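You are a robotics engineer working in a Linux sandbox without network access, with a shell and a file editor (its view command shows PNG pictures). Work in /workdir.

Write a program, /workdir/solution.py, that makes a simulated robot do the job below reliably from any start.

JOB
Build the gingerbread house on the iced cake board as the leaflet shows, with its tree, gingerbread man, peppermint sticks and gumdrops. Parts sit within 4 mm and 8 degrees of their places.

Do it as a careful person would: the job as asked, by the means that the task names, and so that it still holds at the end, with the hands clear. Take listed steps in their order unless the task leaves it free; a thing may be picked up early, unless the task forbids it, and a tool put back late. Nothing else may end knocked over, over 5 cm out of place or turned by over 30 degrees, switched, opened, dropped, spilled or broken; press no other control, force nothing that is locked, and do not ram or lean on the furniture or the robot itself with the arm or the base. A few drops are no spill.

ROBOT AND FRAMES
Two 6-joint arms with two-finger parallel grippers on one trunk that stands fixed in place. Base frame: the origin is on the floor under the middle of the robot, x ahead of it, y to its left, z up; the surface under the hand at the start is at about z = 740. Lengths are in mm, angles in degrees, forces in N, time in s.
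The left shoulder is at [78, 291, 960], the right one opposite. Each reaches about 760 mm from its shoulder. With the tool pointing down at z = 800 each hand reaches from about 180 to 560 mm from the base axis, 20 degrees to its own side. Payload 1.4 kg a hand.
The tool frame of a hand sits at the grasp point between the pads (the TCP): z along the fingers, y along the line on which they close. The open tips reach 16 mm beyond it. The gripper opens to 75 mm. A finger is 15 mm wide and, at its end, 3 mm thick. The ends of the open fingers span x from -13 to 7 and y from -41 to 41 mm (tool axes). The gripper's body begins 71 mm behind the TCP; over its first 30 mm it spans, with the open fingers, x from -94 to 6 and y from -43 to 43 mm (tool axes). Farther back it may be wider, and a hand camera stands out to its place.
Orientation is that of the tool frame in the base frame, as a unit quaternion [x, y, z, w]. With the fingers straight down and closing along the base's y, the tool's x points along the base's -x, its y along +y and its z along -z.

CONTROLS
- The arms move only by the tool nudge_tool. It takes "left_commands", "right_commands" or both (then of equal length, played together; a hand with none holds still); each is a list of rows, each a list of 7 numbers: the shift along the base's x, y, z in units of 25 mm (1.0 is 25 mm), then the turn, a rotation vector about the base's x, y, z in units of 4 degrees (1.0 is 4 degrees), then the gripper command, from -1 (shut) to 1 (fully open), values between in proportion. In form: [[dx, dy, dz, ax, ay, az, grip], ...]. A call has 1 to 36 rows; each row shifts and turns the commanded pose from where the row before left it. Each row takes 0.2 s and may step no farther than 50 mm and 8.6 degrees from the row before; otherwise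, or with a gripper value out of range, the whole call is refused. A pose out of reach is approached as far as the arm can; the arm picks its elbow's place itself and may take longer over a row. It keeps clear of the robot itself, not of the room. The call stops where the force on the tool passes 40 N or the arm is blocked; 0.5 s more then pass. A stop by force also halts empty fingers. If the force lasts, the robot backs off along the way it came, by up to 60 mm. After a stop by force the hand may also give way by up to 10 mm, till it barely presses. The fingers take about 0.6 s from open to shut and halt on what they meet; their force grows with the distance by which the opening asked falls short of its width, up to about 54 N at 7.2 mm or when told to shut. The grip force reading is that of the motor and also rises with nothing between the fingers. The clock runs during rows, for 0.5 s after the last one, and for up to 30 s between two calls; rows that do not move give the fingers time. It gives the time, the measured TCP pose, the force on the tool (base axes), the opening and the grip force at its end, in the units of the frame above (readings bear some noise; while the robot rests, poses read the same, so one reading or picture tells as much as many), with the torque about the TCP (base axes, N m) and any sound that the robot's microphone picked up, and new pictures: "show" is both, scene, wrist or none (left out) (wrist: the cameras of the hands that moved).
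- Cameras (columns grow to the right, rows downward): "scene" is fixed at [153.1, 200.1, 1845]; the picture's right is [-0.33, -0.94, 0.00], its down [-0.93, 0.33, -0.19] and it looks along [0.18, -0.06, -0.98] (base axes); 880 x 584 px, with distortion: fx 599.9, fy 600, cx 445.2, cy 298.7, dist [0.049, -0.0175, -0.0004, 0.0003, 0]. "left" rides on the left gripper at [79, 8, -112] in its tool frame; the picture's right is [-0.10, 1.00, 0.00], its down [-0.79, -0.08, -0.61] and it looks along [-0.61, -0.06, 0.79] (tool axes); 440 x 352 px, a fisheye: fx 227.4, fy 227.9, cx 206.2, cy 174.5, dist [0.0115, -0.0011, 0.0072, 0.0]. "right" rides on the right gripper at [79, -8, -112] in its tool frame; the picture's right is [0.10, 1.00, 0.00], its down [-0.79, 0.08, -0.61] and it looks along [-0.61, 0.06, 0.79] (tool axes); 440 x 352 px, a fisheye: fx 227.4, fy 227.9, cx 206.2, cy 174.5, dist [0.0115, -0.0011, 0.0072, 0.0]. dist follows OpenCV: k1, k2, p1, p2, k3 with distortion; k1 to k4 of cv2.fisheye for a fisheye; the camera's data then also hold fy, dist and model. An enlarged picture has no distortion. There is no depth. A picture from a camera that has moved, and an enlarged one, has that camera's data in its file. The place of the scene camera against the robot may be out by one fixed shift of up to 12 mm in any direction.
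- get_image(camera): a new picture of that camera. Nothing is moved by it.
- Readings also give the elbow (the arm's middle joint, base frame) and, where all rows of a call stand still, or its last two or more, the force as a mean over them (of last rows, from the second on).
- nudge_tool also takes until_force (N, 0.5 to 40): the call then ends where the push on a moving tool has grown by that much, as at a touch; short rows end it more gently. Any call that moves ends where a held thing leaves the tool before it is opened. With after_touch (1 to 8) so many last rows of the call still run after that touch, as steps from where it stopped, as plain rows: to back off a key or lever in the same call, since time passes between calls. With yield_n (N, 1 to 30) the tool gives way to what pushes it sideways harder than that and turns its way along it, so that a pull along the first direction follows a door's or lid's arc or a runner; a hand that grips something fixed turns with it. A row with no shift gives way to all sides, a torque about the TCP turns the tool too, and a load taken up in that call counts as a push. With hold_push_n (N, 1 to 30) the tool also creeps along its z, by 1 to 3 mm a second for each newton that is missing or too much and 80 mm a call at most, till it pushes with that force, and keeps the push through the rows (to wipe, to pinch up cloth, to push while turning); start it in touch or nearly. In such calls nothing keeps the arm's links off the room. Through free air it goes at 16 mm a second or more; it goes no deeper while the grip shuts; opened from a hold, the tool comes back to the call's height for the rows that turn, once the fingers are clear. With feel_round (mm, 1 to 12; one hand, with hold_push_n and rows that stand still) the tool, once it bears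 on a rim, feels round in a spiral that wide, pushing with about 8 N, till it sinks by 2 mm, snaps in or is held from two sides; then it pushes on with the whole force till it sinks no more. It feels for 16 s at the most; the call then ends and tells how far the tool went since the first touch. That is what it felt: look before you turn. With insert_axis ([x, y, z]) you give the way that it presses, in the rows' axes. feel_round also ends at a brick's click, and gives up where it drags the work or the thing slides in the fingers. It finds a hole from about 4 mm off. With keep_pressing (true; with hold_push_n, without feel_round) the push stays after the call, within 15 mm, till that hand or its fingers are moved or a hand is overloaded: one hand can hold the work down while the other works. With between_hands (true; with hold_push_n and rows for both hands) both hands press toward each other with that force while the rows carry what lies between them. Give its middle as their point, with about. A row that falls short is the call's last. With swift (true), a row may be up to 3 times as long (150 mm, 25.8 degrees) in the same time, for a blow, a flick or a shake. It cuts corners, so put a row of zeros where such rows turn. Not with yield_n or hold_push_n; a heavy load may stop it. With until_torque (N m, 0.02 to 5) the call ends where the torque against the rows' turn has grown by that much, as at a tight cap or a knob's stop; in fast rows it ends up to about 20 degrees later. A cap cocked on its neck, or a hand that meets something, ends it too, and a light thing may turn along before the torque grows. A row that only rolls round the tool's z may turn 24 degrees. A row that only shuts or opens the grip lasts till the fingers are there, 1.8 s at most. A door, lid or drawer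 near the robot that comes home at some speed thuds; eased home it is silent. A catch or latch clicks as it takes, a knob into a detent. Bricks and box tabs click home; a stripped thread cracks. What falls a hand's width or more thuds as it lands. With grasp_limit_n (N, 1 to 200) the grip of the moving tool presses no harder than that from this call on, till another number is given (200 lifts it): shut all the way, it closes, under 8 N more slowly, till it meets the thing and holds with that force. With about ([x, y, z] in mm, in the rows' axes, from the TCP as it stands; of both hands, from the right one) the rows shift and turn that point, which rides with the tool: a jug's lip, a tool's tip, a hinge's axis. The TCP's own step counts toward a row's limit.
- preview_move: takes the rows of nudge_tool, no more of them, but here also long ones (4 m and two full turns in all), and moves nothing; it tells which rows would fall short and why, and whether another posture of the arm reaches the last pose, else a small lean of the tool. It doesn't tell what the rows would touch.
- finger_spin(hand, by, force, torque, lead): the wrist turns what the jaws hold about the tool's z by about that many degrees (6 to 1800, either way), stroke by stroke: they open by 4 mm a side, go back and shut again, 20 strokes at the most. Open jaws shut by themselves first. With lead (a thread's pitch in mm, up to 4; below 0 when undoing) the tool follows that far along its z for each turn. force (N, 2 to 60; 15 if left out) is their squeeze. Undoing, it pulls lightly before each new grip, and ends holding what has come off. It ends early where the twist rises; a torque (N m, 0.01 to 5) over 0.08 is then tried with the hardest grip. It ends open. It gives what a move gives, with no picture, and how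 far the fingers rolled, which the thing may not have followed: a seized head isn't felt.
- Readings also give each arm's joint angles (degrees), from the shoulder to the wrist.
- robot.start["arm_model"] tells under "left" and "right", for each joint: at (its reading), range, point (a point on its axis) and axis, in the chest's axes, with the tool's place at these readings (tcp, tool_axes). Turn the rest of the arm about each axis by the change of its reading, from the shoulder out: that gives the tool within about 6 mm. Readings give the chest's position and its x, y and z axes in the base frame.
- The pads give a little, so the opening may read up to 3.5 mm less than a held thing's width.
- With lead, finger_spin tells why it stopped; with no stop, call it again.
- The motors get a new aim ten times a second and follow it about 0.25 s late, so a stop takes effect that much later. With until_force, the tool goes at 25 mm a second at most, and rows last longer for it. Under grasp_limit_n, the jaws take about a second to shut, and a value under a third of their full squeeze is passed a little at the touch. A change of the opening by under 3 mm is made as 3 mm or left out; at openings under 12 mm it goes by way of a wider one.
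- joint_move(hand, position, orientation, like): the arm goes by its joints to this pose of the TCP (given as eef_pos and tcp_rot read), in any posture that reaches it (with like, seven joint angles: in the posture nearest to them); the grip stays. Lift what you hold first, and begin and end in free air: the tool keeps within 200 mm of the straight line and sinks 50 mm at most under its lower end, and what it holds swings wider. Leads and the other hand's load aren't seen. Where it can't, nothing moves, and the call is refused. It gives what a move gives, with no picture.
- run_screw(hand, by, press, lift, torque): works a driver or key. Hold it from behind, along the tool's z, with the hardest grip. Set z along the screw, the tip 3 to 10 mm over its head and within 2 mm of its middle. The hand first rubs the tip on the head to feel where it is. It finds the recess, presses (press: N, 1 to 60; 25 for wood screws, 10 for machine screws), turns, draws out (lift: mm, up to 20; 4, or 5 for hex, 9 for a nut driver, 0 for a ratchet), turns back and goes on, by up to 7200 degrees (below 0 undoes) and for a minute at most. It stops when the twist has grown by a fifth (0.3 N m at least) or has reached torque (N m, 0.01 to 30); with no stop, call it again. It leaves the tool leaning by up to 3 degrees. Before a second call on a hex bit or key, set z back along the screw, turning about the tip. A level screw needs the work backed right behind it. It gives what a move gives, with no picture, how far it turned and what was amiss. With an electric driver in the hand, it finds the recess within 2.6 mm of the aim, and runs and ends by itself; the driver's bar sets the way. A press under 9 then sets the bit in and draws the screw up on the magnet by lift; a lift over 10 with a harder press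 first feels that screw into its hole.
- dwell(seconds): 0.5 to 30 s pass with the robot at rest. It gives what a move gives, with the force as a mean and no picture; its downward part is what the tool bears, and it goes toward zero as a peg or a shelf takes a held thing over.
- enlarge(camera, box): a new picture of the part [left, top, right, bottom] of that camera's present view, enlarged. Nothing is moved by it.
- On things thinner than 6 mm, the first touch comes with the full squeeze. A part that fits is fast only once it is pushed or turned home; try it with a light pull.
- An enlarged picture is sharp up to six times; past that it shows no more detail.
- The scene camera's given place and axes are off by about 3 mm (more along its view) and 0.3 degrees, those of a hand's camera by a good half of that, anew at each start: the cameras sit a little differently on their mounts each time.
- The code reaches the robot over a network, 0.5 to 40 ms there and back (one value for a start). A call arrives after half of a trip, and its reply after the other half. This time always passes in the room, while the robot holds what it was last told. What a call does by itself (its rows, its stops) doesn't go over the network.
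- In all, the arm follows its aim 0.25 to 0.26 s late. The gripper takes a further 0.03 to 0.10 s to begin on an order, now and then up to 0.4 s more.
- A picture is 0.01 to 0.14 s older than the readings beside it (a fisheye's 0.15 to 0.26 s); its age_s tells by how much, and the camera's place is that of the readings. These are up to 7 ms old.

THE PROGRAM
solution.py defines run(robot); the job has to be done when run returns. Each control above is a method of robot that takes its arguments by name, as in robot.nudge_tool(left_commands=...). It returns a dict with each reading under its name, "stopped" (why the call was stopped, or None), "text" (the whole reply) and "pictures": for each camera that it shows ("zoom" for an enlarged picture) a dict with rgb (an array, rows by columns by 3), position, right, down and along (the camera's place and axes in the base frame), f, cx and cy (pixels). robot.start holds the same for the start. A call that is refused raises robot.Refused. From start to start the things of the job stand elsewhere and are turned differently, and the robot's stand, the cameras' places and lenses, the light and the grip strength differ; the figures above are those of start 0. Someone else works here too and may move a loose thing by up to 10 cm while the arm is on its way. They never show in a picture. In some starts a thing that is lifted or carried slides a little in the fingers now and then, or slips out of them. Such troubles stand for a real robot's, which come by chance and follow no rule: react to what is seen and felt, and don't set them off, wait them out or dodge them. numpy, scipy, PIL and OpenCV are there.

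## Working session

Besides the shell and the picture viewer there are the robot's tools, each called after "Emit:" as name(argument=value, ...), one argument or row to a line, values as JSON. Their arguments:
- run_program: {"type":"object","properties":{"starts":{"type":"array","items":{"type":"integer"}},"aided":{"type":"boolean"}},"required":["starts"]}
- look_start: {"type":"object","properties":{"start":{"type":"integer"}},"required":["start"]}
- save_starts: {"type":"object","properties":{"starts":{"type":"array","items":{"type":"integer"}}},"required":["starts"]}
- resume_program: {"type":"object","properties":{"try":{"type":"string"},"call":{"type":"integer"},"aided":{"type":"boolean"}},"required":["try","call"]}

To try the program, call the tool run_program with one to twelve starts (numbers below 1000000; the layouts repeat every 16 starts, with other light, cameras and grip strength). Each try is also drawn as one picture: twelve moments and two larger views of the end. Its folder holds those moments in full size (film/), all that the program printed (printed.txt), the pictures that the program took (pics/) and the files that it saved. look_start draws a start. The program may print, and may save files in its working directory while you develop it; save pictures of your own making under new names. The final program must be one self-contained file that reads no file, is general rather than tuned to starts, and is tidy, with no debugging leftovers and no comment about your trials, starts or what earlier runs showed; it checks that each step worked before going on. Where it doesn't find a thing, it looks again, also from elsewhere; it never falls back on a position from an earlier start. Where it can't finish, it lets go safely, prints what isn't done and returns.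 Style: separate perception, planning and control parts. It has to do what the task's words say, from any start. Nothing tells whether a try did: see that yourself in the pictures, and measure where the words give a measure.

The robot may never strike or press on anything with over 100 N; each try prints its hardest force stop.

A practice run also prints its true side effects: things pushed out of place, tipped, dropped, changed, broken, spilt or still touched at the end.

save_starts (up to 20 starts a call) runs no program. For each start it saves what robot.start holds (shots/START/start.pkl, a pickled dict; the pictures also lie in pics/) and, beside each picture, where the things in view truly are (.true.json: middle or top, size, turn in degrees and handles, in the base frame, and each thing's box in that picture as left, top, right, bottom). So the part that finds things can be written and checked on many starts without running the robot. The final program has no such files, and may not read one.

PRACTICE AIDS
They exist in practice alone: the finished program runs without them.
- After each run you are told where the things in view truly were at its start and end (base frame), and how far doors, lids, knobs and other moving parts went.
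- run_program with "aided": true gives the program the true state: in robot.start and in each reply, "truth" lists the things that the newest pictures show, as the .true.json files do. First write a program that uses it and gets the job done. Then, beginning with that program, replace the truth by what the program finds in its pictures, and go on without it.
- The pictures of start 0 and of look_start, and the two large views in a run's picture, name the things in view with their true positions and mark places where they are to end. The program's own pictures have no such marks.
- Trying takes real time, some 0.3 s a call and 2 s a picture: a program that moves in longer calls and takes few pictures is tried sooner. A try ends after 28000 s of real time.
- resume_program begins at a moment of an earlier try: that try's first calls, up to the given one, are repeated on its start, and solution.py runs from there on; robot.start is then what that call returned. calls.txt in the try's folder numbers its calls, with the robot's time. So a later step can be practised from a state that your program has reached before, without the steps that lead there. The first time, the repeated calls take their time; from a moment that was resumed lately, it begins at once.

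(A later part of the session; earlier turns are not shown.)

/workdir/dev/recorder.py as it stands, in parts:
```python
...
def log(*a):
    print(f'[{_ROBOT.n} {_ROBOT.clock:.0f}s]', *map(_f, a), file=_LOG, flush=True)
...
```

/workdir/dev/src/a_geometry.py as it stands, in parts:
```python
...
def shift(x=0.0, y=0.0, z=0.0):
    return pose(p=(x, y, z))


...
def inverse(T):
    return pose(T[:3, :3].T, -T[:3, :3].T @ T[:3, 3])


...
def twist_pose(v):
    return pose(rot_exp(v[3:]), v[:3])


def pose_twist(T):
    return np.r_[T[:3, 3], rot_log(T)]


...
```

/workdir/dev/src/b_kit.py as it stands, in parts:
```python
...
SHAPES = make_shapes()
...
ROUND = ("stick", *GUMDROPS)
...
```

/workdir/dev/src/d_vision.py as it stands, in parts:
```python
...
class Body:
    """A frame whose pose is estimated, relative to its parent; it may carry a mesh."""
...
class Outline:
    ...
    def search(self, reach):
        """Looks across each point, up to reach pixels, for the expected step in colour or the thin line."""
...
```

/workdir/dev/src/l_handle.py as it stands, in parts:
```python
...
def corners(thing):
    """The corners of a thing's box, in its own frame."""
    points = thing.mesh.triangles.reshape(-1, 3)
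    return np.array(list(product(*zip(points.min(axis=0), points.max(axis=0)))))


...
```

View /tmp/v.png

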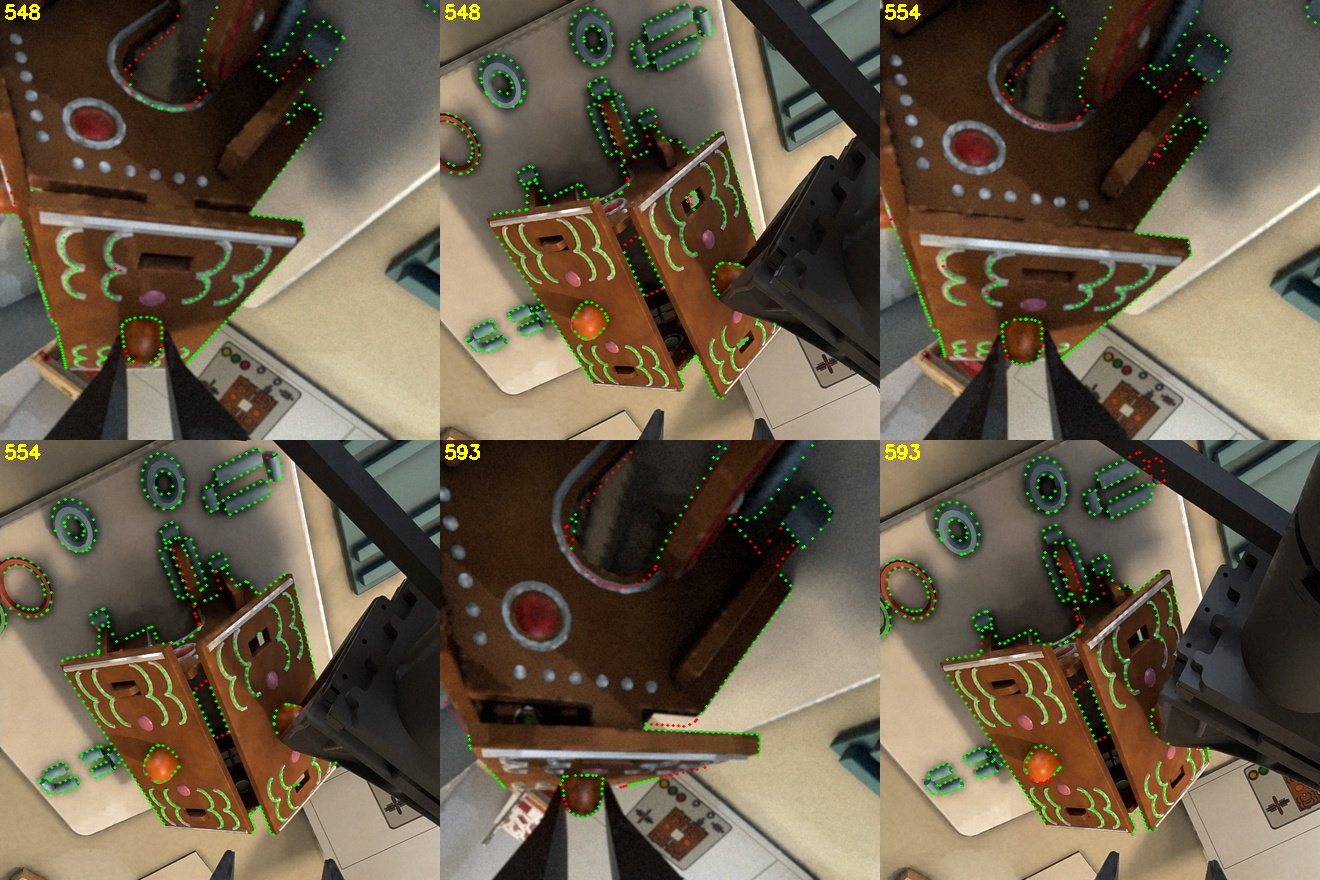

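```bash
cd /workdir/dev; cat > /tmp/slides.py <<'E'
import re,glob,numpy as np
for f in sorted(glob.glob('/workdir/runs/0[23][0-9]_*/log.txt')):
    out=[];name=None;wait=False;inh=None
    for l in open(f):
        m=re.match(r'\[(\d+) \d+s\] PLAN (.*?) (left|right)',l)
        if m: name=m[2]; wait=False
        m=re.search(r'in hand \(\d+,([\d.]+)\) \[(.*?)\]',l)
        if m: wait=True; inh=np.array(m[2].split(),float)
        m=re.search(r'\[(\d+).* board .* part \[(.*?)\]',l)
        if m and wait and name:
            v=np.array(m[2].split(),float); wait=False
            s=lambda v:f'{np.linalg.norm(v[:3]):.0f}/{np.linalg.norm(v[3:]):.0f}'
            out.append(f"{name.split()[0][:3]} {s(inh)}>{s(v)}")
        if 'left the tool' in l and 'INTERR' in l: out.append(f'{name}:OUT')
    if len(out)>3: print(f[14:-8],'|'.join(out))
E
python3 /tmp/slides.py 2>/dev/null || ./py /tmp/slides.py
```

```text
026_start32 wal 1/1>1/0|wal 1/0>1/0|doo 1/1>0/0|win 0/1>1/0
029_start32 wal 1/1>1/1|wal 0/0>1/0|doo 1/0>0/1|win 0/1>0/0|doo 1/1>1/1|roo 1/0>0/0
029_start34 wal 0/1>1/1|wal 1/2>1/0|doo 1/0>0/0|win 0/1>1/1
029_start35 wal 1/1>1/1|wal 1/1>2/1|doo 1/1>1/2|win 1/1>1/0|doo 1/0>1/1|roo 1/0>1/0|roo 1/1>1/0
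029_start36 wal 0/1>2/1|wal 1/1>4/0|doo 0/1>1/0|win 0/0>0/0|doo 0/1>0/1|roo 0/0>0/0|roo 1/1>0/0
029_start40 wal 0/1>2/0|wal 1/0>0/0|doo 1/0>1/0|win 2/1>0/1|doo 1/0>1/1|roo 0/1>1/1
029_start41 wal 1/2>2/1|wal 0/1>3/1|doo 2/1>1/1|win 1/1>2/1|doo 1/0>1/1|roo 1/1>0/0|roo 1/1>1/1
029_start42 wal 0/1>0/0|wal 1/2>0/1|doo 1/1>1/0|win 0/1>0/1|doo 0/1>1/0|roo 1/1>1/0|roo 1/1>0/0
029_start45 wal 0/1>1/1|wal 1/1>1/1|doo 0/2>0/1|win 1/0>1/0|doo 1/1>0/1|roo 1/1>0/0|roo 1/1>1/0
029_start46 wal 1/1>1/0|wal 0/1>0/1|doo 2/0>0/0|win 0/1>1/0|doo 0/1>1/1|roo 1/0>0/0|roo 1/1>1/0
035_start41 roo 1/1>1/0|roo 1/0>1/0|low 0/1>1/1|chi 2/1>0/0|man 1/1>1/1|upp 1/1>1/0|yel 2/0>1/0
037_start41 yel 0/0>3/1|gre 1/0>2/0|red 0/0>2/0|sti 1/0>3/0|sti 2/3>5/1
038_start49 wal 0/1>1/0|wal 1/2>1/1|win 0/1>2/0|doo 1/1>1/0|roo 1/1>0/1|roo 1/0>0/0|low 0/1>1/1|chi 2/2>3/1|man 1/1>4/1|upp 0/1>1/0|yel 0/0>1/1|gre 1/1>1/0|red 1/0>1/0|sti 1/0>1/1|sti 1/1>1/1
038_start51 wal 1/1>1/1|wal 1/1>1/0|win 1/1>2/0|doo 1/1>0/0|roo 1/1>0/0|roo 1/1>1/1|low 1/1>1/1|chimney:OUT|chi 1/1>2/0|man 1/1>1/0|upp 1/1>1/1|yel 0/0>2/1|gre 1/0>1/1|red 0/0>1/0|sti 0/0>2/0|sti 1/1>1/1
038_start52 wal 1/2>1/1|wal 1/1>1/0|doo 0/2>0/0|win 1/2>7/1|doo 1/1>2/1|roo 0/1>0/0|roof:OUT|low 0/1>1/1|man 0/2>1/1|upp 0/1>3/1|gre 1/0>2/0|red 0/0>1/1|sti 1/0>1/1|sti 0/0>1/1
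038_start53 wal 0/0>1/0|wal 0/1>3/2|doo 1/1>0/1|win 1/1>4/1|doo 1/1>0/1|roo 1/1>0/0|roo 2/1>1/1|roo 1/1>0/0|low 1/2>2/1|chi 3/2>1/0|man 1/1>3/1|upp 1/1>2/0|gre 1/0>1/1|red 0/0>1/0|sti 1/1>1/1|sti 1/1>4/1
038_start54 wal 0/1>5/3|wal 1/1>2/0|win 2/1>4/1|doo 0/1>2/1|roo 1/1>0/0|roo 1/1>0/0|low 2/1>0/0|chi 1/3>1/2|man 1/1>1/2|upp 2/3>0/0|upp 1/1>2/2|yel 0/0>0/0|gre 0/0>1/1|red 1/0>2/0|sti 0/1>0/2|sti 1/0>1/2
038_start55 wal 1/1>1/0|wal 0/0>1/0|win 1/1>2/1|doo 1/1>1/0|roo 1/1>1/0|roo 2/1>1/0|low 2/1>1/1|chi 2/3>2/3|man 1/1>4/1|upp 2/3>1/1|yel 2/0>2/1|gre 0/0>1/1|red 2/0>2/2|sti 0/0>1/0|sti 1/1>1/0
038_start58 wal 1/2>2/1|wal 0/1>1/0|doo 2/0>1/0|win 1/1>1/1|doo 0/1>1/1|roo 1/1>0/0|roo 1/1>0/1|low 1/1>3/0|chi 1/0>1/1|man 1/2>1/1|yel 1/0>5/2|gre 0/0>4/0|red 0/0>8/1|sti 0/1>1/1|sti 0/1>1/0
038_start59 wal 1/0>1/0|wal 0/1>2/1|win 1/1>0/1|doo 1/1>1/1|roo 1/1>1/1|roo 1/0>0/0|low 1/1>1/0|chi 0/1>2/0|man 1/1>3/3|upp 0/2>1/0|yel 1/0>3/1|gre 1/0>2/0|red gumdrop:OUT|red 2/0>0/0|sti 1/0>0/0|sti 1/1>0/1
038_start60 None:OUT|wal 1/1>2/0|wal 1/1>1/1|wal 0/1>1/1|doo 1/1>0/0|win 0/1>2/1|win 1/1>0/0|doo 1/1>1/1|roo 1/1>1/1|roo 2/1>0/0|low 2/1>0/1|chi 3/2>2/3|man 1/1>2/1|yel 1/0>2/1|gre 1/1>2/1|red 1/1>1/1|sti 0/1>1/1|sti 1/0>1/0
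038_start63 wal 1/1>1/0|wal 1/0>1/0|win 1/1>2/1|doo 1/1>1/0|roo 1/1>0/0|roo 1/0>1/0|low 1/2>0/0|chi 4/2>1/2|man 1/1>2/1|upp 1/1>0/1|yel 1/0>3/0|gre 1/0>3/1|red 2/1>1/0|sti 0/1>1/1|sti 0/0>1/1
```

```bash
cd /workdir/dev; cat > /tmp/sets.py <<'E'
from looks import *
import re,collections
D=collections.defaultdict(list)
for f in sorted(glob.glob('/workdir/runs/038_*/log.txt')):
    for l in open(f):
        m=re.match(r'\[(\d+) \d+s\]\s+SET (.*?) \[(.*?)\] \((\d+),([\d.]+)\) TRUE (.*)',l)
        if m:
            v=np.array(m[3].split(),float); v[3:]=np.radians(v[3:]); mid=shift(*corners(Body('',0,SHAPES[m[2]])).mean(axis=0))
            miss=pose_twist(inverse(mid)@twist_pose(v)@mid); miss[2]=max(miss[2],miss[2]/3); miss[5]*=m[2] not in ROUND
            t=re.match(r'\(\[(.*?)\],(-?\d+),(-?\d+)',m[6]); t=np.array(t[1].split(),float) if t else np.zeros(3)
            D[m[2].split()[-1]].append((round(np.linalg.norm(miss[:3]),1),round(np.degrees(np.linalg.norm(miss[3:])),1),f[-10:-8],miss[:3].round(1),t))
for k,v in D.items():
    v.sort(key=lambda x:-max(x[0]/3.8,x[1]/7)); print(k,len(v),' | '.join(f'{a} {b}° s{c} {d} T{t}' for a,b,c,d,t in v[:4]))
E
./py /tmp/sets.py; sed -n 1,188p src/a_geometry.py | grep -n "def \|^class \|^import\|^from"
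```

```text
wall 20 1.6 0.4° s49 [-0.1 -1.6 -0. ] T[ 1.3 -0.7  0. ] | 1.3 1.5° s54 [ 1.  -0.7 -0.5] T[ 0.3 -2.2  0. ] | 1.3 1.1° s63 [ 0.3 -1.2 -0. ] T[-0.2 -1.3  0. ] | 1.2 0.6° s52 [-0.4  1.1  0.3] T[0.6 1.6 0. ]
gable 20 1.9 1.1° s54 [ 1.7  0.7 -0. ] T[ 4.1 -0.  -0.5] | 1.9 0.8° s58 [-0.2 -1.8  0.6] T[ 0.4 -1.  -0.5] | 1.9 1.4° s60 [ 0.6  1.8 -0. ] T[ 0.7  1.4 -0.5] | 1.5 0.8° s53 [-0.5  1.5 -0.1] T[ 0.7  1.3 -0.5]
roof 19 3.5 1.9° s55 [ 2.9 -1.9 -0.3] T[-0.  -1.5 -2.3] | 3.2 1.3° s49 [ 2.3 -2.3 -0.1] T[ 1.2 -1.7 -1.4] | 3.2 1.6° s58 [2.2 2.4 0.3] T[-0.1  2.5 -2.4] | 2.8 1.6° s63 [ 2.4 -1.3  0.1] T[ 1.  -1.8 -1.5]
half 20 23.5 36.9° s58 [ -0.3 -23.4  -2.2] T[  0.5 -24.   -7. ] | 13.6 19.5° s58 [ -4.7 -12.7  -0.6] T[  0.5 -24.   -7. ] | 8.3 9.0° s58 [-8.1 -1.8 -0. ] T[  0.5 -24.   -7. ] | 1.9 0.6° s55 [-0.4  1.7  0.6] T[0.8 1.  0. ]
chimney 9 2.7 5.0° s58 [2.  0.3 1.7] T[ 5.3 -1.8  0.7] | 2.5 1.7° s49 [ 2.5 -0.2  0.1] T[-0.6  0.3  0.7] | 2.3 0.9° s63 [-1.1  1.7  1. ] T[0.8 2.8 0.7] | 1.6 0.5° s53 [ 1.6 -0.2  0.2] T[-2.3 -3.5  0.7]
man 10 2.0 1.2° s51 [-0.   0.8  1.8] T[-1.4  0.2  0.2] | 1.4 0.5° s54 [-0.9 -0.2  1.1] T[-2.5 -0.8  0.2] | 1.2 1.5° s52 [-0.7 -0.2  1. ] T[-1.4 -0.6  0.2] | 1.2 1.3° s55 [-0.1 -1.   0.7] T[-0.8 -1.2  0.2]
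gumdrop 28 3.3 0.1° s58 [-0.4  0.2  3.3] T[134.6 269.9  -9.5] | 3.2 0.5° s58 [-0.4 -2.1  2.4] T[-0.7 -1.7 -0.5] | 2.6 0.5° s58 [-1.4 -0.7  2.1] T[-1.4 -0.4 -0.5] | 2.6 1.4° s63 [-1.4 -1.6  1.5] T[-1.1 -0.5 -0.5]
stick 20 3.0 1.1° s49 [-0.8  0.1  2.9] T[1.1 1.5 0. ] | 1.8 1.4° s52 [-1.5  0.4  1. ] T[ 0.  -0.5  0. ] | 1.6 0.6° s53 [0.5 0.8 1.3] T[1.2 0.3 0. ] | 1.5 1.6° s51 [-1.5 -0.2  0.1] T[-1.1  0.4  0. ]
door 4 1.0 0.9° s53 [ 0.3 -0.9 -0.2] T[ 0.4 -0.   0. ] | 0.9 1.5° s52 [ 0.4 -0.6  0.5] T[ 0.7 -0.3  0. ] | 0.9 1.3° s58 [-0.7 -0.6 -0.2] T[-0.7 -0.7 -0. ] | 0.4 0.7° s60 [-0.2 -0.3 -0.2] T[-0.1 -0.1  0. ]
1:from contextlib import ExitStack, contextmanager, suppress
2:from copy import copy
3:from functools import lru_cache
4:from itertools import product
6:import cv2
7:import numpy as np
8:from scipy.optimize import least_squares, nnls
9:from scipy.spatial import ConvexHull, cKDTree
10:from scipy.spatial.transform import Rotation
19:def unit(v):
24:def rot_exp(w):
28:def rot_log(R):
32:def pose(R=np.eye(3), p=(0, 0, 0)):
38:def shift(x=0.0, y=0.0, z=0.0):
42:def turn(axis, degrees):
46:def inverse(T):
50:def apply(T, points):
54:def twist_pose(v):
58:def pose_twist(T):
62:def blend(A, B, share):
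66:def gap_between(A, B):
71:def yaw_of(T):
75:def triangulate(outline):
77:    def left_of(a, b, c):
94:class Mesh:
97:    def __init__(self, triangles, material, edges=None):
104:    def _convex_edges(self):
112:    def moved(self, T):
116:    def __add__(self, other):
117:        def both(name):
123:def surface(mesh, spacing):
136:def joined(meshes):
140:def prism(outline, low, high, material):
154:def plate(outline, thickness, material):
159:def block(low, high, material):
164:def loft(levels, material):
172:def lathe(profile, material, sides=16):
182:def mirrored(half):
187:def arc(x, z, radius, first, last, count):
```

```bash
cd /workdir/dev; wc -c src/*; cat src/h_scene.py
```

```text
  7135 src/a_geometry.py
  8848 src/b_kit.py
  1739 src/c_hand.py
 14007 src/d_vision.py
  7116 src/e_search.py
  4379 src/f_kinematics.py
 12969 src/g_arm.py
  8667 src/h_scene.py
 10151 src/i_space.py
 11345 src/j_plan.py
  7893 src/k_moves.py
 24820 src/l_handle.py
  4548 src/m_job.py
123617 total
from g_arm import *

# ======================================================================================
# Perception: the arms' joint offsets, and where the things of the job stand
# ======================================================================================

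BOARD_TOP = TABLE_Z + BOARD_THICKNESS
MOUNT_LOW, MOUNT_HIGH = np.array([-80, -440, 794]), np.array([163, 440, 861])
PACKED = {"wide rack": zip(("wall", "wall", "doorway gable", "window gable"), (shift(0, y, RACK_FLOOR) for y in RACK_SLOTS)),
          "narrow rack": zip(("door", "man", "lower tree half", "upper tree half"), (shift(0, y, RACK_FLOOR) for y in RACK_SLOTS)),
          "stick holder": [("stick", shift(x, 0, 4)) for x in (-20, 20)]}
PACKED = {name: list(parts) for name, parts in PACKED.items()}
# What stands on the table, with the turn (degrees) after which it looks the same, and the step to seek it by.
STANDING = {"board": (360, 4), "wide rack": (360, 6), "narrow rack": (360, 6), "roof": (180, 6), "chimney": (180, 15),
            "stick holder": (180, 10), "red gumdrop": (1, 1), "green gumdrop": (1, 1), "yellow gumdrop": (1, 1)}
STANDING_DOUBTS = {"wide rack": (0, 180), "narrow rack": (0, 180), "chimney": (0, 90)}
SURE_SHARE, LEAST_SHARE = 0.75, 0.5


def standing(mm, degrees):
    return mm, mm, 0.01, 0.002, 0.002, degrees


class Calibration:
    """Fits each arm's joint offsets, and the board's place, to where the hand cameras saw the board."""

    MIDDLE, NOISE = shift(-20, 0, 110), np.r_[0.7, 0.7, 0.7, np.radians([0.25, 0.25, 0.25])]

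    def __init__(self, arms, board):
        self.arms, self.board, self.sightings = arms, board, []

    def add(self, arm):
        self.sightings.append((self.arms.index(arm), arm.read, inverse(self.board.world) @ arm.camera.world))

    def _misses(self, v):
        board = shift(v[12], v[13], BOARD_TOP) @ turn(Z, v[14])
        found = [v[:12] / 4]
        for i, read, seen in self.sightings:
            arm = self.arms[i]
            reckoned = arm.linkage.tool(read + np.radians(v[6 * i:6 * i + 6])) @ self.MIDDLE
            found.append(pose_twist(inverse(reckoned) @ board @ seen @ inverse(arm.camera.local) @ self.MIDDLE) / self.NOISE)
        return np.concatenate(found)

    def solve(self):
        """Gives the typical miss, in units of the expected noise."""
        first = np.r_[np.degrees([a.offsets for a in self.arms]).ravel(), self.board.local[:2, 3], yaw_of(self.board.local)]
        result = least_squares(self._misses, first, loss="soft_l1", ftol=1e-4)
        self.board.local = shift(*result.x[12:14], BOARD_TOP) @ turn(Z, result.x[14])
        for arm, offsets in zip(self.arms, np.radians(result.x[:12]).reshape(2, 6)):
            arm.offsets = offsets
            arm.set_bias(offsets)
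        return float(np.sqrt(np.mean(result.fun[12:] ** 2)))


class Scene:
    """The things of the job, as Bodies named for their shapes; what stands on a thing has it as its parent."""

    def __init__(self, arms):
        self.arms, self.things, self.tints, self.places, self.failed = arms, [], {}, {}, set()
        self.board, self.ground = self.add("board"), Body("table", np.eye(4))
        self.mount = Body("mount", np.eye(4), block(MOUNT_LOW, MOUNT_HIGH, HAND))
        self.unseen = [Body("unseen", np.eye(4), block((170, -600, TABLE_Z), (700, 620, 860), UNSURE))]
        self.table, self.seen_from = [(0, 0, -1)], None
        self.far_edge = np.array([[0.0], [560.0], [20.0]])

    def add(self, name):
        thing = Body(name, np.eye(4), SHAPES[name])
        self.things += [thing, *(Body(part, T, SHAPES[part], thing) for part, T in PACKED.get(name, ()))]
        return thing

    def family(self, thing):
        return [b for b in self.things if thing in b.chain()]

    def named(self, name):
        return [b for b in self.things if b.name == name]

    def other(self, arm):
        return self.arms[1 - self.arms.index(arm)]

    def snapshot(self, arm, view, known=()):
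        return Snapshot(view, self.tints.get(arm, 0), [*known, self.mount, *(b for a in self.arms for b in a.parts)])

    def near(self, point, reach=300):
        """The bodies that may hide something at a point, or show behind it."""
        close = [b for b in self.things if np.linalg.norm(b.world[:2, 3] - point[:2]) < reach]
        return [*close, self.mount, *(b for arm in self.arms for b in arm.parts)]

    def on_table(self, point):
        return np.all([a * point[0] + b * point[1] + c < 0 for a, b, c in self.table], axis=0)

    def seek(self, thing, snapshots, area=WORK_AREA, spread=(2, 0.5), count=10):
        """Puts a thing where the snapshots show it best; gives the share of its outline that shows there."""
        family, (period, step) = self.family(thing), STANDING[thing.name]
        mesh = joined([b.mesh.moved(inverse(thing.world) @ b.world) for b in family])
        field = ColourField(snapshots, area, mesh)
        height, trials, last_yaw = BOARD_TOP if thing is self.board else TABLE_Z, [], yaw_of(thing.local)

        def allowed(x, y):
            """The leaflet's pictures, beyond the board and the racks, are not to be taken for small things."""
            corner = self.board.world[:2, 3] - (0, 100)
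            return self.on_table((x, y)) & ((x < corner[0]) | (y < corner[1]) | thing.name.endswith(("board", "rack")))

        for score, T in field.candidates(height, np.arange(0, period, step), count, allowed):
            for yaw in STANDING_DOUBTS.get(thing.name, (0,)):
                thing.local = T @ turn(Z, yaw)
                share, seen_from = self._verify(family, apply(thing.world, field.marks[0][1]), snapshots, spread)
                trials.append((share * score ** 0.25, share, thing.local, seen_from))
            if max(trial[1] for trial in trials) > SURE_SHARE:
                break
        log("seek", thing.name, [(round(t[1], 2), *np.round(t[2][:2, 3]).astype(int).tolist(), round(yaw_of(t[2]))) for t in trials])
        _, share, thing.local, self.seen_from = max(trials, key=lambda trial: trial[0])
        thing.local = thing.local @ turn(Z, period * round((last_yaw - yaw_of(thing.local)) / period))
        return share

    def _verify(self, family, points, snapshots, spread):
        """Fits a thing to the snapshots that show it largest; gives its support and the pose of their first camera."""
        def worth(s):
            size = s.view.f[0] / np.linalg.norm((s.view.camera.world - family[0].world)[:3, 3])
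            return s.sample(points[None])[1].mean() ** 2 * np.sqrt(size)

        views = [s.view.fixed() for s in sorted(snapshots, key=worth, reverse=True)[:3] if worth(s) > 0.1]
        if not views:
            return 0.0, snapshots[0].view.camera.world
        free = {family[0]: standing(10, 10), **{v.camera: np.repeat(spread, 3) for v in views}}
        others = [b for b in self.near(family[0].position) if b in self.things or b is self.mount]
        fit = Fit(views, family, others, free, (16, 12, 9, 7, 5, 3))
        return float(np.mean([fit.support([b])[1] for b in family])), views[0].camera.world

    def place_mount(self, views):
        """The plate that carries the arms overhangs the table; where its edge shows, its place is measured."""
        self.mount.mesh = block((MOUNT_HIGH[0] - 300, -380, MOUNT_LOW[2]), (MOUNT_HIGH[0], 380, MOUNT_HIGH[2]), HAND)
        fit = Fit(views, [self.mount], [], {self.mount: (5, 0.01, 0.01, 0.002, 0.002, 0.3)}, (20, 14, 9, 6))
        self.mount.mesh = block(MOUNT_LOW, MOUNT_HIGH, HAND)
        log("mount", fit.support([self.mount]), self.mount.local[0, 3], yaw_of(self.mount.local))

    def loose(self, name):
        return [b for b in self.named(name) if b not in self.places]

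    @contextmanager
    def supposing(self, thing, parent, local):
        before = thing.parent, thing.local
        thing.parent, thing.local = parent, local
        try:
            yield
        finally:
            thing.parent, thing.local = before

    def backdrop(self, y, z):
        """How far ahead the room is free: the leaflet leans away behind the things, and other gear stands upright."""
        y_marks, edge, lean = self.far_edge
        return np.interp(y, y_marks, edge) + np.clip(0.5 * (z - TABLE_Z), 0, np.interp(y, y_marks, lean))

    def note_far_edge(self):
        points = np.vstack([apply(b.world, surface(b.mesh, 4.0)[0]) for b in self.things])
        y = np.arange(-700, 701, 20.0)
        beside = np.maximum(np.abs(points[:, 1] - y[:, None]) - 100, 0)
        edge = np.maximum(np.max(points[:, 0] - 0.5 * beside, axis=1) + 25, 495)
        self.far_edge = y, edge, np.clip(y - self.board.world[1, 3] + 60, 0, 110)
```

```bash
cd /workdir/dev; cat src/a_geometry.py src/b_kit.py
```

```text
from contextlib import ExitStack, contextmanager, suppress
from copy import copy
from functools import lru_cache
from itertools import product

import cv2
import numpy as np
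from scipy.optimize import least_squares, nnls
from scipy.spatial import ConvexHull, cKDTree
from scipy.spatial.transform import Rotation

# ======================================================================================
# Geometry: poses (4 x 4, mm) and meshes
# ======================================================================================

X, Y, Z = np.eye(3)


def unit(v):
    v = np.asarray(v, float)
    return v / np.maximum(np.linalg.norm(v, axis=-1, keepdims=True), 1e-12)


def rot_exp(w):
    return cv2.Rodrigues(np.asarray(w, float))[0]


def rot_log(R):
    return Rotation.from_matrix(R[:3, :3]).as_rotvec()


def pose(R=np.eye(3), p=(0, 0, 0)):
    T = np.eye(4)
    T[:3, :3], T[:3, 3] = R, p
    return T


def shift(x=0.0, y=0.0, z=0.0):
    return pose(p=(x, y, z))


def turn(axis, degrees):
    return pose(rot_exp(axis * np.radians(degrees)))


def inverse(T):
    return pose(T[:3, :3].T, -T[:3, :3].T @ T[:3, 3])


def apply(T, points):
    return np.asarray(points, float) @ T[:3, :3].T + T[:3, 3]


def twist_pose(v):
    return pose(rot_exp(v[3:]), v[:3])


def pose_twist(T):
    return np.r_[T[:3, 3], rot_log(T)]


def blend(A, B, share):
    return A @ twist_pose(share * pose_twist(inverse(A) @ B))


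def gap_between(A, B):
    """Distance (mm) and angle (degrees) between two poses."""
    return np.linalg.norm(A[:3, 3] - B[:3, 3]), np.degrees(np.linalg.norm(rot_log(inverse(A) @ B)))


def yaw_of(T):
    return np.degrees(np.arctan2(T[1, 0], T[0, 0]))


def triangulate(outline):
    """Ear clipping of a counter-clockwise outline; gives triples of indices."""
    def left_of(a, b, c):
        return (b[0] - a[0]) * (c[1] - a[1]) - (b[1] - a[1]) * (c[0] - a[0])

    rest, triples = list(range(len(outline))), []
    while len(rest) > 3:
        for k in range(len(rest)):
            ear = rest[k - 2], rest[k - 1], rest[k]
            a, b, c = (outline[i] for i in ear)
            inside = (min(left_of(a, b, outline[i]), left_of(b, c, outline[i]), left_of(c, a, outline[i])) > -1e-9
                      for i in rest if i not in ear)
            if left_of(a, b, c) > 1e-9 and not any(inside):
                break
        triples.append(ear)
        rest.remove(ear[1])
    return triples + [tuple(rest)]


class Mesh:
    """Closed surfaces as outward triangles with a material each, and their convex edges."""

    def __init__(self, triangles, material, edges=None):
        self.triangles = np.asarray(triangles, float)
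        self.material = np.broadcast_to(material, len(self.triangles))
        a, b, c = self.triangles.transpose(1, 0, 2)
        self.normals = unit(np.cross(b - a, c - a))
        self.ends, self.sides, self.edge_material = edges or self._convex_edges()

    def _convex_edges(self):
        normals = self.normals
        keys = [[tuple(p) for p in triangle] for triangle in np.round(self.triangles, 3) + 0.0]
        owner = {(k[j - 1], k[j]): i for i, k in enumerate(keys) for j in range(3)}
        found = [((a, b), (normals[i], normals[owner[b, a]]), self.material[i]) for (a, b), i in owner.items()
                 if a < b and (b, a) in owner and np.cross(normals[i], normals[owner[b, a]]) @ unit(np.subtract(b, a)) > 0.01]
        return tuple(np.array(column) for column in zip(*found))

    def moved(self, T):
        return Mesh(apply(T, self.triangles), self.material,
                    (apply(T, self.ends), self.sides @ T[:3, :3].T, self.edge_material))

    def __add__(self, other):
        def both(name):
            return np.concatenate([getattr(self, name), getattr(other, name)])
        return Mesh(both("triangles"), both("material"), (both("ends"), both("sides"), both("edge_material")))


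@lru_cache(maxsize=None)
def surface(mesh, spacing):
    """Points about so far apart on a mesh's faces, with the normal and the material at each."""
    points, faces = [], []
    for i, (a, b, c) in enumerate(mesh.triangles):
        n = int(max(np.linalg.norm(e) for e in (b - a, c - b, a - c)) / (0.7 * spacing)) + 1
        u, v = np.nonzero(np.add.outer(np.arange(n + 1), np.arange(n + 1)) <= n)
        points.append(a + np.outer(u, b - a) / n + np.outer(v, c - a) / n)
        faces.append(np.full(len(u), i))
    points, faces = np.concatenate(points), np.concatenate(faces)
    _, kept = np.unique(np.c_[np.round(points / spacing), np.round(mesh.normals[faces])], axis=0, return_index=True)
    return points[kept], mesh.normals[faces[kept]], mesh.material[faces[kept]]


def joined(meshes):
    return sum(meshes[1:], meshes[0])


def prism(outline, low, high, material):
    """An outline in x and y, drawn out along z."""
    outline = np.asarray(outline, float)
    if cv2.contourArea(outline.astype(np.float32), oriented=True) < 0:
        outline = outline[::-1]
    under, over = (np.c_[outline, np.full(len(outline), z)] for z in (low, high))
    triangles = []
    for a, b, c in triangulate(outline):
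        triangles += [over[[a, b, c]], under[[c, b, a]]]
    for i in range(len(outline)):
        triangles += [[under[i - 1], under[i], over[i]], [under[i - 1], over[i], over[i - 1]]]
    return Mesh(triangles, material)


def plate(outline, thickness, material):
    """An outline in x and z, drawn out evenly along y."""
    return prism(outline, -thickness / 2, thickness / 2, material).moved(turn(X, 90))


def block(low, high, material):
    corners = [(low[0], low[1]), (high[0], low[1]), (high[0], high[1]), (low[0], high[1])]
    return prism(corners, low[2], high[2], material)


def loft(levels, material):
    """A solid through rectangles (z, x0, x1, y0, y1), from the lowest up."""
    rings = [np.array([(x0, y0, z), (x1, y0, z), (x1, y1, z), (x0, y1, z)], float) for z, x0, x1, y0, y1 in levels]
    quads = [rings[0][::-1], rings[-1]] + [np.array([a[i - 1], a[i], b[i], b[i - 1]])
                                           for a, b in zip(rings, rings[1:]) for i in range(4)]
    return Mesh([quad[half] for quad in quads for half in ([0, 1, 2], [0, 2, 3])], material)


def lathe(profile, material, sides=16):
    """A closed counter-clockwise profile of (radius, z), turned about z."""
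    angles = np.arange(sides) * 2 * np.pi / sides
    rings = [np.c_[r * np.cos(angles), r * np.sin(angles), np.full(sides, z)] for r, z in profile]
    triangles = np.array([t for k in range(len(rings)) for i in range(sides) for t in (
        [rings[k - 1][i - 1], rings[k - 1][i], rings[k][i]], [rings[k - 1][i - 1], rings[k][i], rings[k][i - 1]])])
    area = np.linalg.norm(np.cross(triangles[:, 1] - triangles[:, 0], triangles[:, 2] - triangles[:, 0]), axis=1)
    return Mesh(triangles[area > 1e-6], material)


def mirrored(half):
    """A whole outline from its half with x >= 0."""
    return list(half) + [(-x, z) for x, z in half[::-1] if x > 1e-6]


def arc(x, z, radius, first, last, count):
    return [(x + radius * np.cos(a), z + radius * np.sin(a)) for a in np.radians(np.linspace(first, last, count))]
from a_geometry import *

# ======================================================================================
# The kit: colours, shapes, and the places that the leaflet gives the parts
# ======================================================================================

TABLE, ICING, BLUE, BROWN, TEAL, RED, GREEN, YELLOW, ORANGE, WOOD, CANDY, SNOW, HAND, PIPING, UNSURE = range(15)
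# Colours as ln(red / green) and ln(green / blue), less those of the table; only the hand and piping count by brightness.
CHROMA = np.array([(0, 0, 0), (-0.03, -0.08, 0), (-0.24, -0.27, 0), (0.40, 0.29, 0), (-0.38, -0.22, 0),
                   (0.93, -0.06, 0), (-0.66, 0.5, 0), (0.13, 0.88, 0), (0.66, 0.76, 0), (0.12, 0.12, 0),
                   (0.25, -0.13, 0), (-0.03, -0.08, 0), (-0.07, -0.16, -1.1), (0.1, 0, 0.7), (0, 0, 0)])
TRACKED = ~np.isin(np.arange(len(CHROMA)), (TABLE, UNSURE))
DARK_LEVEL = 5.0
LEAST_STEP, LEAST_COARSE_STEP = 0.15, 0.07
EDGE_NOISE, FINEST_DETAIL, BLUR = 2.0, 0.3, 1.2
FISHEYE_RADIUS = 235

TABLE_Z = 740.0
BOARD_HALF, BOARD_THICKNESS = np.array([135.0, 105.0]), 10.0
COOKIE, STRIPE_PERIOD = 6.0, 12.0

# Places on the board, from the middle of its top; the house's front faces -y.
HOUSE = np.array([-28.65, 22.35])
WALL_SPACING, GABLE_SPACING = 86.7, 96.4
DOOR_PLACE, MAN_PLACE, TREE_PLACE = (-49.85, -49.15), (-101.15, -74.35), (90.15, 42.55)
SOCKETS = (-56.85, -89.45), (1.55, -89.45)
RINGS = {RED: (47.95, -74.35), GREEN: (81.15, -74.35), YELLOW: (114.35, -74.35)}
BEAD_HEIGHT = 8.5
GABLE_PEAK, GABLE_EAVES = np.array([0.0, 107.0]), np.array([57.0, 62.8])
TAB_HEIGHT, SLANT = 9.0, 5.0
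ROOF_SLOTS = np.array([(0, -0.5, 0), (0, 0.5, 0)]) * GABLE_SPACING
SLANT_DROP = ROOF_SLOTS[1, 1] * np.sin(np.radians(SLANT))
RACK_SLOTS, RACK_FLOOR = (-78, -26, 26, 78), 8.0


def bead(x, y, length, yaw):
    section = mirrored([(3.5, 0), (3.5, 3.5), (2.05, 6.75), (0, BEAD_HEIGHT)])
    return plate(section, length, BLUE).moved(shift(x, y) @ turn(Z, yaw + 90))


def board_pieces():
    """The icing on the board, piece by piece, and last the board itself."""
    pair, beads = (-7, 7), []
    for x in HOUSE[0] + np.array([-0.5, 0.5]) * WALL_SPACING:
        beads += [(x + s, HOUSE[1], 80, 90) for s in pair] + [(x, HOUSE[1] + s, 9.9, 0) for s in (-66.5, 66.5)]
    x, y = DOOR_PLACE
    beads += [(x + s, y, 25.8, 90) for s in pair] + [(x, y - 19.1, 9.9, 0)]
    x, y = MAN_PLACE
    beads += [(x, y + s, 28, 0) for s in pair] + [(x + s, y, 9.9, 90) for s in (-21.1, 21.1)]
    x, y = TREE_PLACE
    beads += [(x + a, y + s, 17, 0) for a in (-16.7, 16.7) for s in pair] + [(x + s, y, 9.9, 90) for s in (-31.2, 31.2)]
    socket = lathe([(12, 0), (10.1, 12.2), (7.4, 12.2), (5.5, 10), (5.5, 0)], BLUE)
    pieces = [bead(*b) for b in beads] + [socket.moved(shift(*place)) for place in SOCKETS]
    pieces += [lathe([(15.6, 0), (15, 3.5), (12.6, 3.5), (11.6, 0)], colour, 20).moved(shift(*place))
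               for colour, place in RINGS.items()]
    corners = [p for (sx, sy), a in zip(((1, 1), (-1, 1), (-1, -1), (1, -1)), (0, 90, 180, 270))
               for p in arc(121 * sx, 91 * sy, 14, a, a + 90, 4)]
    return pieces + [prism(corners, -BOARD_THICKNESS, 0, ICING)]


def gable_half():
    down = unit(GABLE_EAVES - GABLE_PEAK)
    up = np.array([-down[1], down[0]])
    tab = [GABLE_PEAK + s * down + h * up for s, h in ((50.1, 0), (50.1, 6), (48.3, 10), (36.8, 10), (35, 6), (35, 0))]
    slot = [(37.8, 0), (39, 4), (39, 33.5), (47.6, 33.5), (47.6, 4), (48.8, 0)]
    return slot + [(57, 0), *map(tuple, [GABLE_EAVES, *tab, GABLE_PEAK])]


def dome(colour):
    return lathe([(0, 0), (10, 0), (9.3, 9.9), (7.5, 15.1), (4.8, 17.4), (0, 19)], colour)


def piping(line):
    """A thin white line on a face that looks along z."""
    ends = np.stack([line[:-1], line[1:]], axis=1)
    return Mesh(np.zeros((0, 3, 3)), PIPING, (ends, np.tile(Z, (len(ends), 2, 1)), np.full(len(ends), PIPING)))


def roof():
    slots = [(x, 48.2 * end + y) for end in (1, -1) for x, y in ((0, 4.3), (9.2, 4.3), (9.2, -4.3), (0, -4.3))]
    scallops = [piping(np.c_[np.array(arc(0, 0, 1, -78, 78, 7)) * (6.4, 9.1) + (x, y), np.full(7, COOKIE + 0.7)])
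                for x, y in product((13.5, 27.5), (-52.6, -34.4, 34.4, 52.6))]
    half = joined([prism([(0, -66), (41, -66), (41, 66), (0, 66), *slots], 0, COOKIE, BROWN), *scallops,
                   block((-39, 61.5, COOKIE), (39, 66.1, COOKIE + 2.5), UNSURE)])
    return half + half.moved(turn(Z, 180)) + dome(ORANGE).moved(shift(z=COOKIE))


def stick():
    """Its stripes would pass for its ends, so only its long sides make its outline."""
    mesh = lathe([(0, 0), (4.7, 0), (4.7, 62), (0, 62)], CANDY, 12)
    long = np.ptp(mesh.ends[..., 2], axis=1) > 1
    return Mesh(mesh.triangles, CANDY, (mesh.ends[long], mesh.sides[long], mesh.edge_material[long]))


def rack(half_width):
    rails = [block((3.6 - half_width, y + s - 3.5, RACK_FLOOR), (half_width - 3.6, y + s + 3.5, 17), TEAL)
             for y in RACK_SLOTS for s in (-7.4, 7.4)]
    return joined([block((-half_width, -95.9, 0), (half_width, 95.9, RACK_FLOOR), TEAL), *rails])


def make_shapes():
    """Every shape stands on its own z = 0; flat cookies lie in their x and z."""
    tree = [(26.6, 0), (26.6, 10.5), (30.7, 10.5), (16.6, 36.7), (23.6, 36.7), (12.6, 60.7), (17.6, 60.7), (9.3, 82)]
    halves = {
        "wall": [(62, 0), (62, 62), (53.5, 62), (52.4, 59.5), (52.4, 30.5), (44, 30.5), (44, 59.5), (42.9, 62)],
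        "window gable": gable_half(),
        "doorway gable": arc(0, 35.8, 15.7, 75, 0, 6) + [(15.7, 0)] + gable_half(),
        "door": [(14.9, 0)] + arc(0, 35.1, 14.9, 0, 90, 5),
        "man": [(0, 16), (1.2, 0), (17.3, 0), (10, 24.4), (10, 27.8)] + arc(17.3, 33.2, 5.4, -90, 90, 5)
        + arc(0, 49.5, 10.1, -50, 90, 6),
        "lower tree half": tree + [(5.5, 82), (4.2, 79.1), (4.2, 40.7)],
        "upper tree half": [(4.2, 42.4), (4.2, 2.9), (5.5, 0)] + tree}
    shapes = {name: plate(mirrored(half), COOKIE, BROWN) for name, half in halves.items()}
    shapes["roof"], shapes["stick"] = roof(), stick()
    shapes["chimney"] = plate(mirrored([(0, 11.8), (15.7, 0), (15.7, 43)]), 26.4, BROWN) \
        + block((-18, -15, 43), (18, 15, 47), SNOW)
    shapes["stick holder"] = block((-40, -20, 0), (40, 20, 16), WOOD)
    shapes.update({"red gumdrop": dome(RED), "green gumdrop": dome(GREEN), "yellow gumdrop": dome(YELLOW),
                   "wide rack": rack(69.8), "narrow rack": rack(35.7), "board": joined(board_pieces())})
    return shapes


SHAPES = make_shapes()
COOKIES = ("wall", "window gable", "doorway gable", "door", "man", "lower tree half", "upper tree half")
GUMDROPS = ("red gumdrop", "green gumdrop", "yellow gumdrop")
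ROUND = ("stick", *GUMDROPS)


class Step:
    """One part to set, with its equivalent poses on the board, or on another site.

    The catches are the heights at which it can be caught on the way down, each with the axis (0 for its x, 1 for its y)
    along which it has little play there. The bases are the parts that it fits into. It may be let go once it is seen
    no higher over its seat than the drop.
    """

    def __init__(self, name, place, catches=((BEAD_HEIGHT, 1),), bases=(), drop=2.5, site=None):
        self.name, self.catches, self.entry, self.bases, self.drop, self.site = name, catches, catches[0][0], bases, drop, site
        self.places = [place @ turn(Z, yaw) for yaw in range(0, 360, 20 if name in ROUND else 360 if name == "board" else 180)]


def leaflet():
    """The steps in their order; those of one group may be done in any order."""
    house, slope = shift(*HOUSE), np.degrees(np.arctan2(*((GABLE_EAVES - GABLE_PEAK) * (1, -1))[::-1]))
    ridge, gables = house @ shift(z=GABLE_PEAK[1]), ("window gable", "doorway gable")
    return [[Step("wall", house @ shift(x=s * WALL_SPACING / 2) @ turn(Z, 90)) for s in (-1, 1)],
            [Step("door", shift(*DOOR_PLACE) @ turn(Z, 90))],
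            *([Step(name, house @ shift(y=s * GABLE_SPACING / 2), ((62, 1), (30.5, 0)), ("wall",))]
              for name, s in zip(gables, (1, -1))),
            [Step("roof", ridge @ turn(Z, yaw) @ turn(Y, slope) @ shift(x=42.55), ((TAB_HEIGHT + SLANT_DROP, 1),), gables)
             for yaw in (0, 180)],
            [Step("lower tree half", shift(*TREE_PLACE))],
            [Step("chimney", ridge @ shift(z=COOKIE / np.cos(np.radians(slope)) - 11.8), ((9, 0),), ("roof",))],
            [Step("man", shift(*MAN_PLACE))],
            [Step("upper tree half", shift(*TREE_PLACE) @ turn(Z, 90), ((82, 1), (40.7, 0)), ("lower tree half",))],
            *([Step(name + " gumdrop", shift(*RINGS[colour]), ((3.5, 0),), drop=5.5)]
              for name, colour in (("yellow", YELLOW), ("green", GREEN), ("red", RED))),
            [Step("stick", shift(*place), ((12.2, 0),), drop=4.0) for place in SOCKETS]]
```

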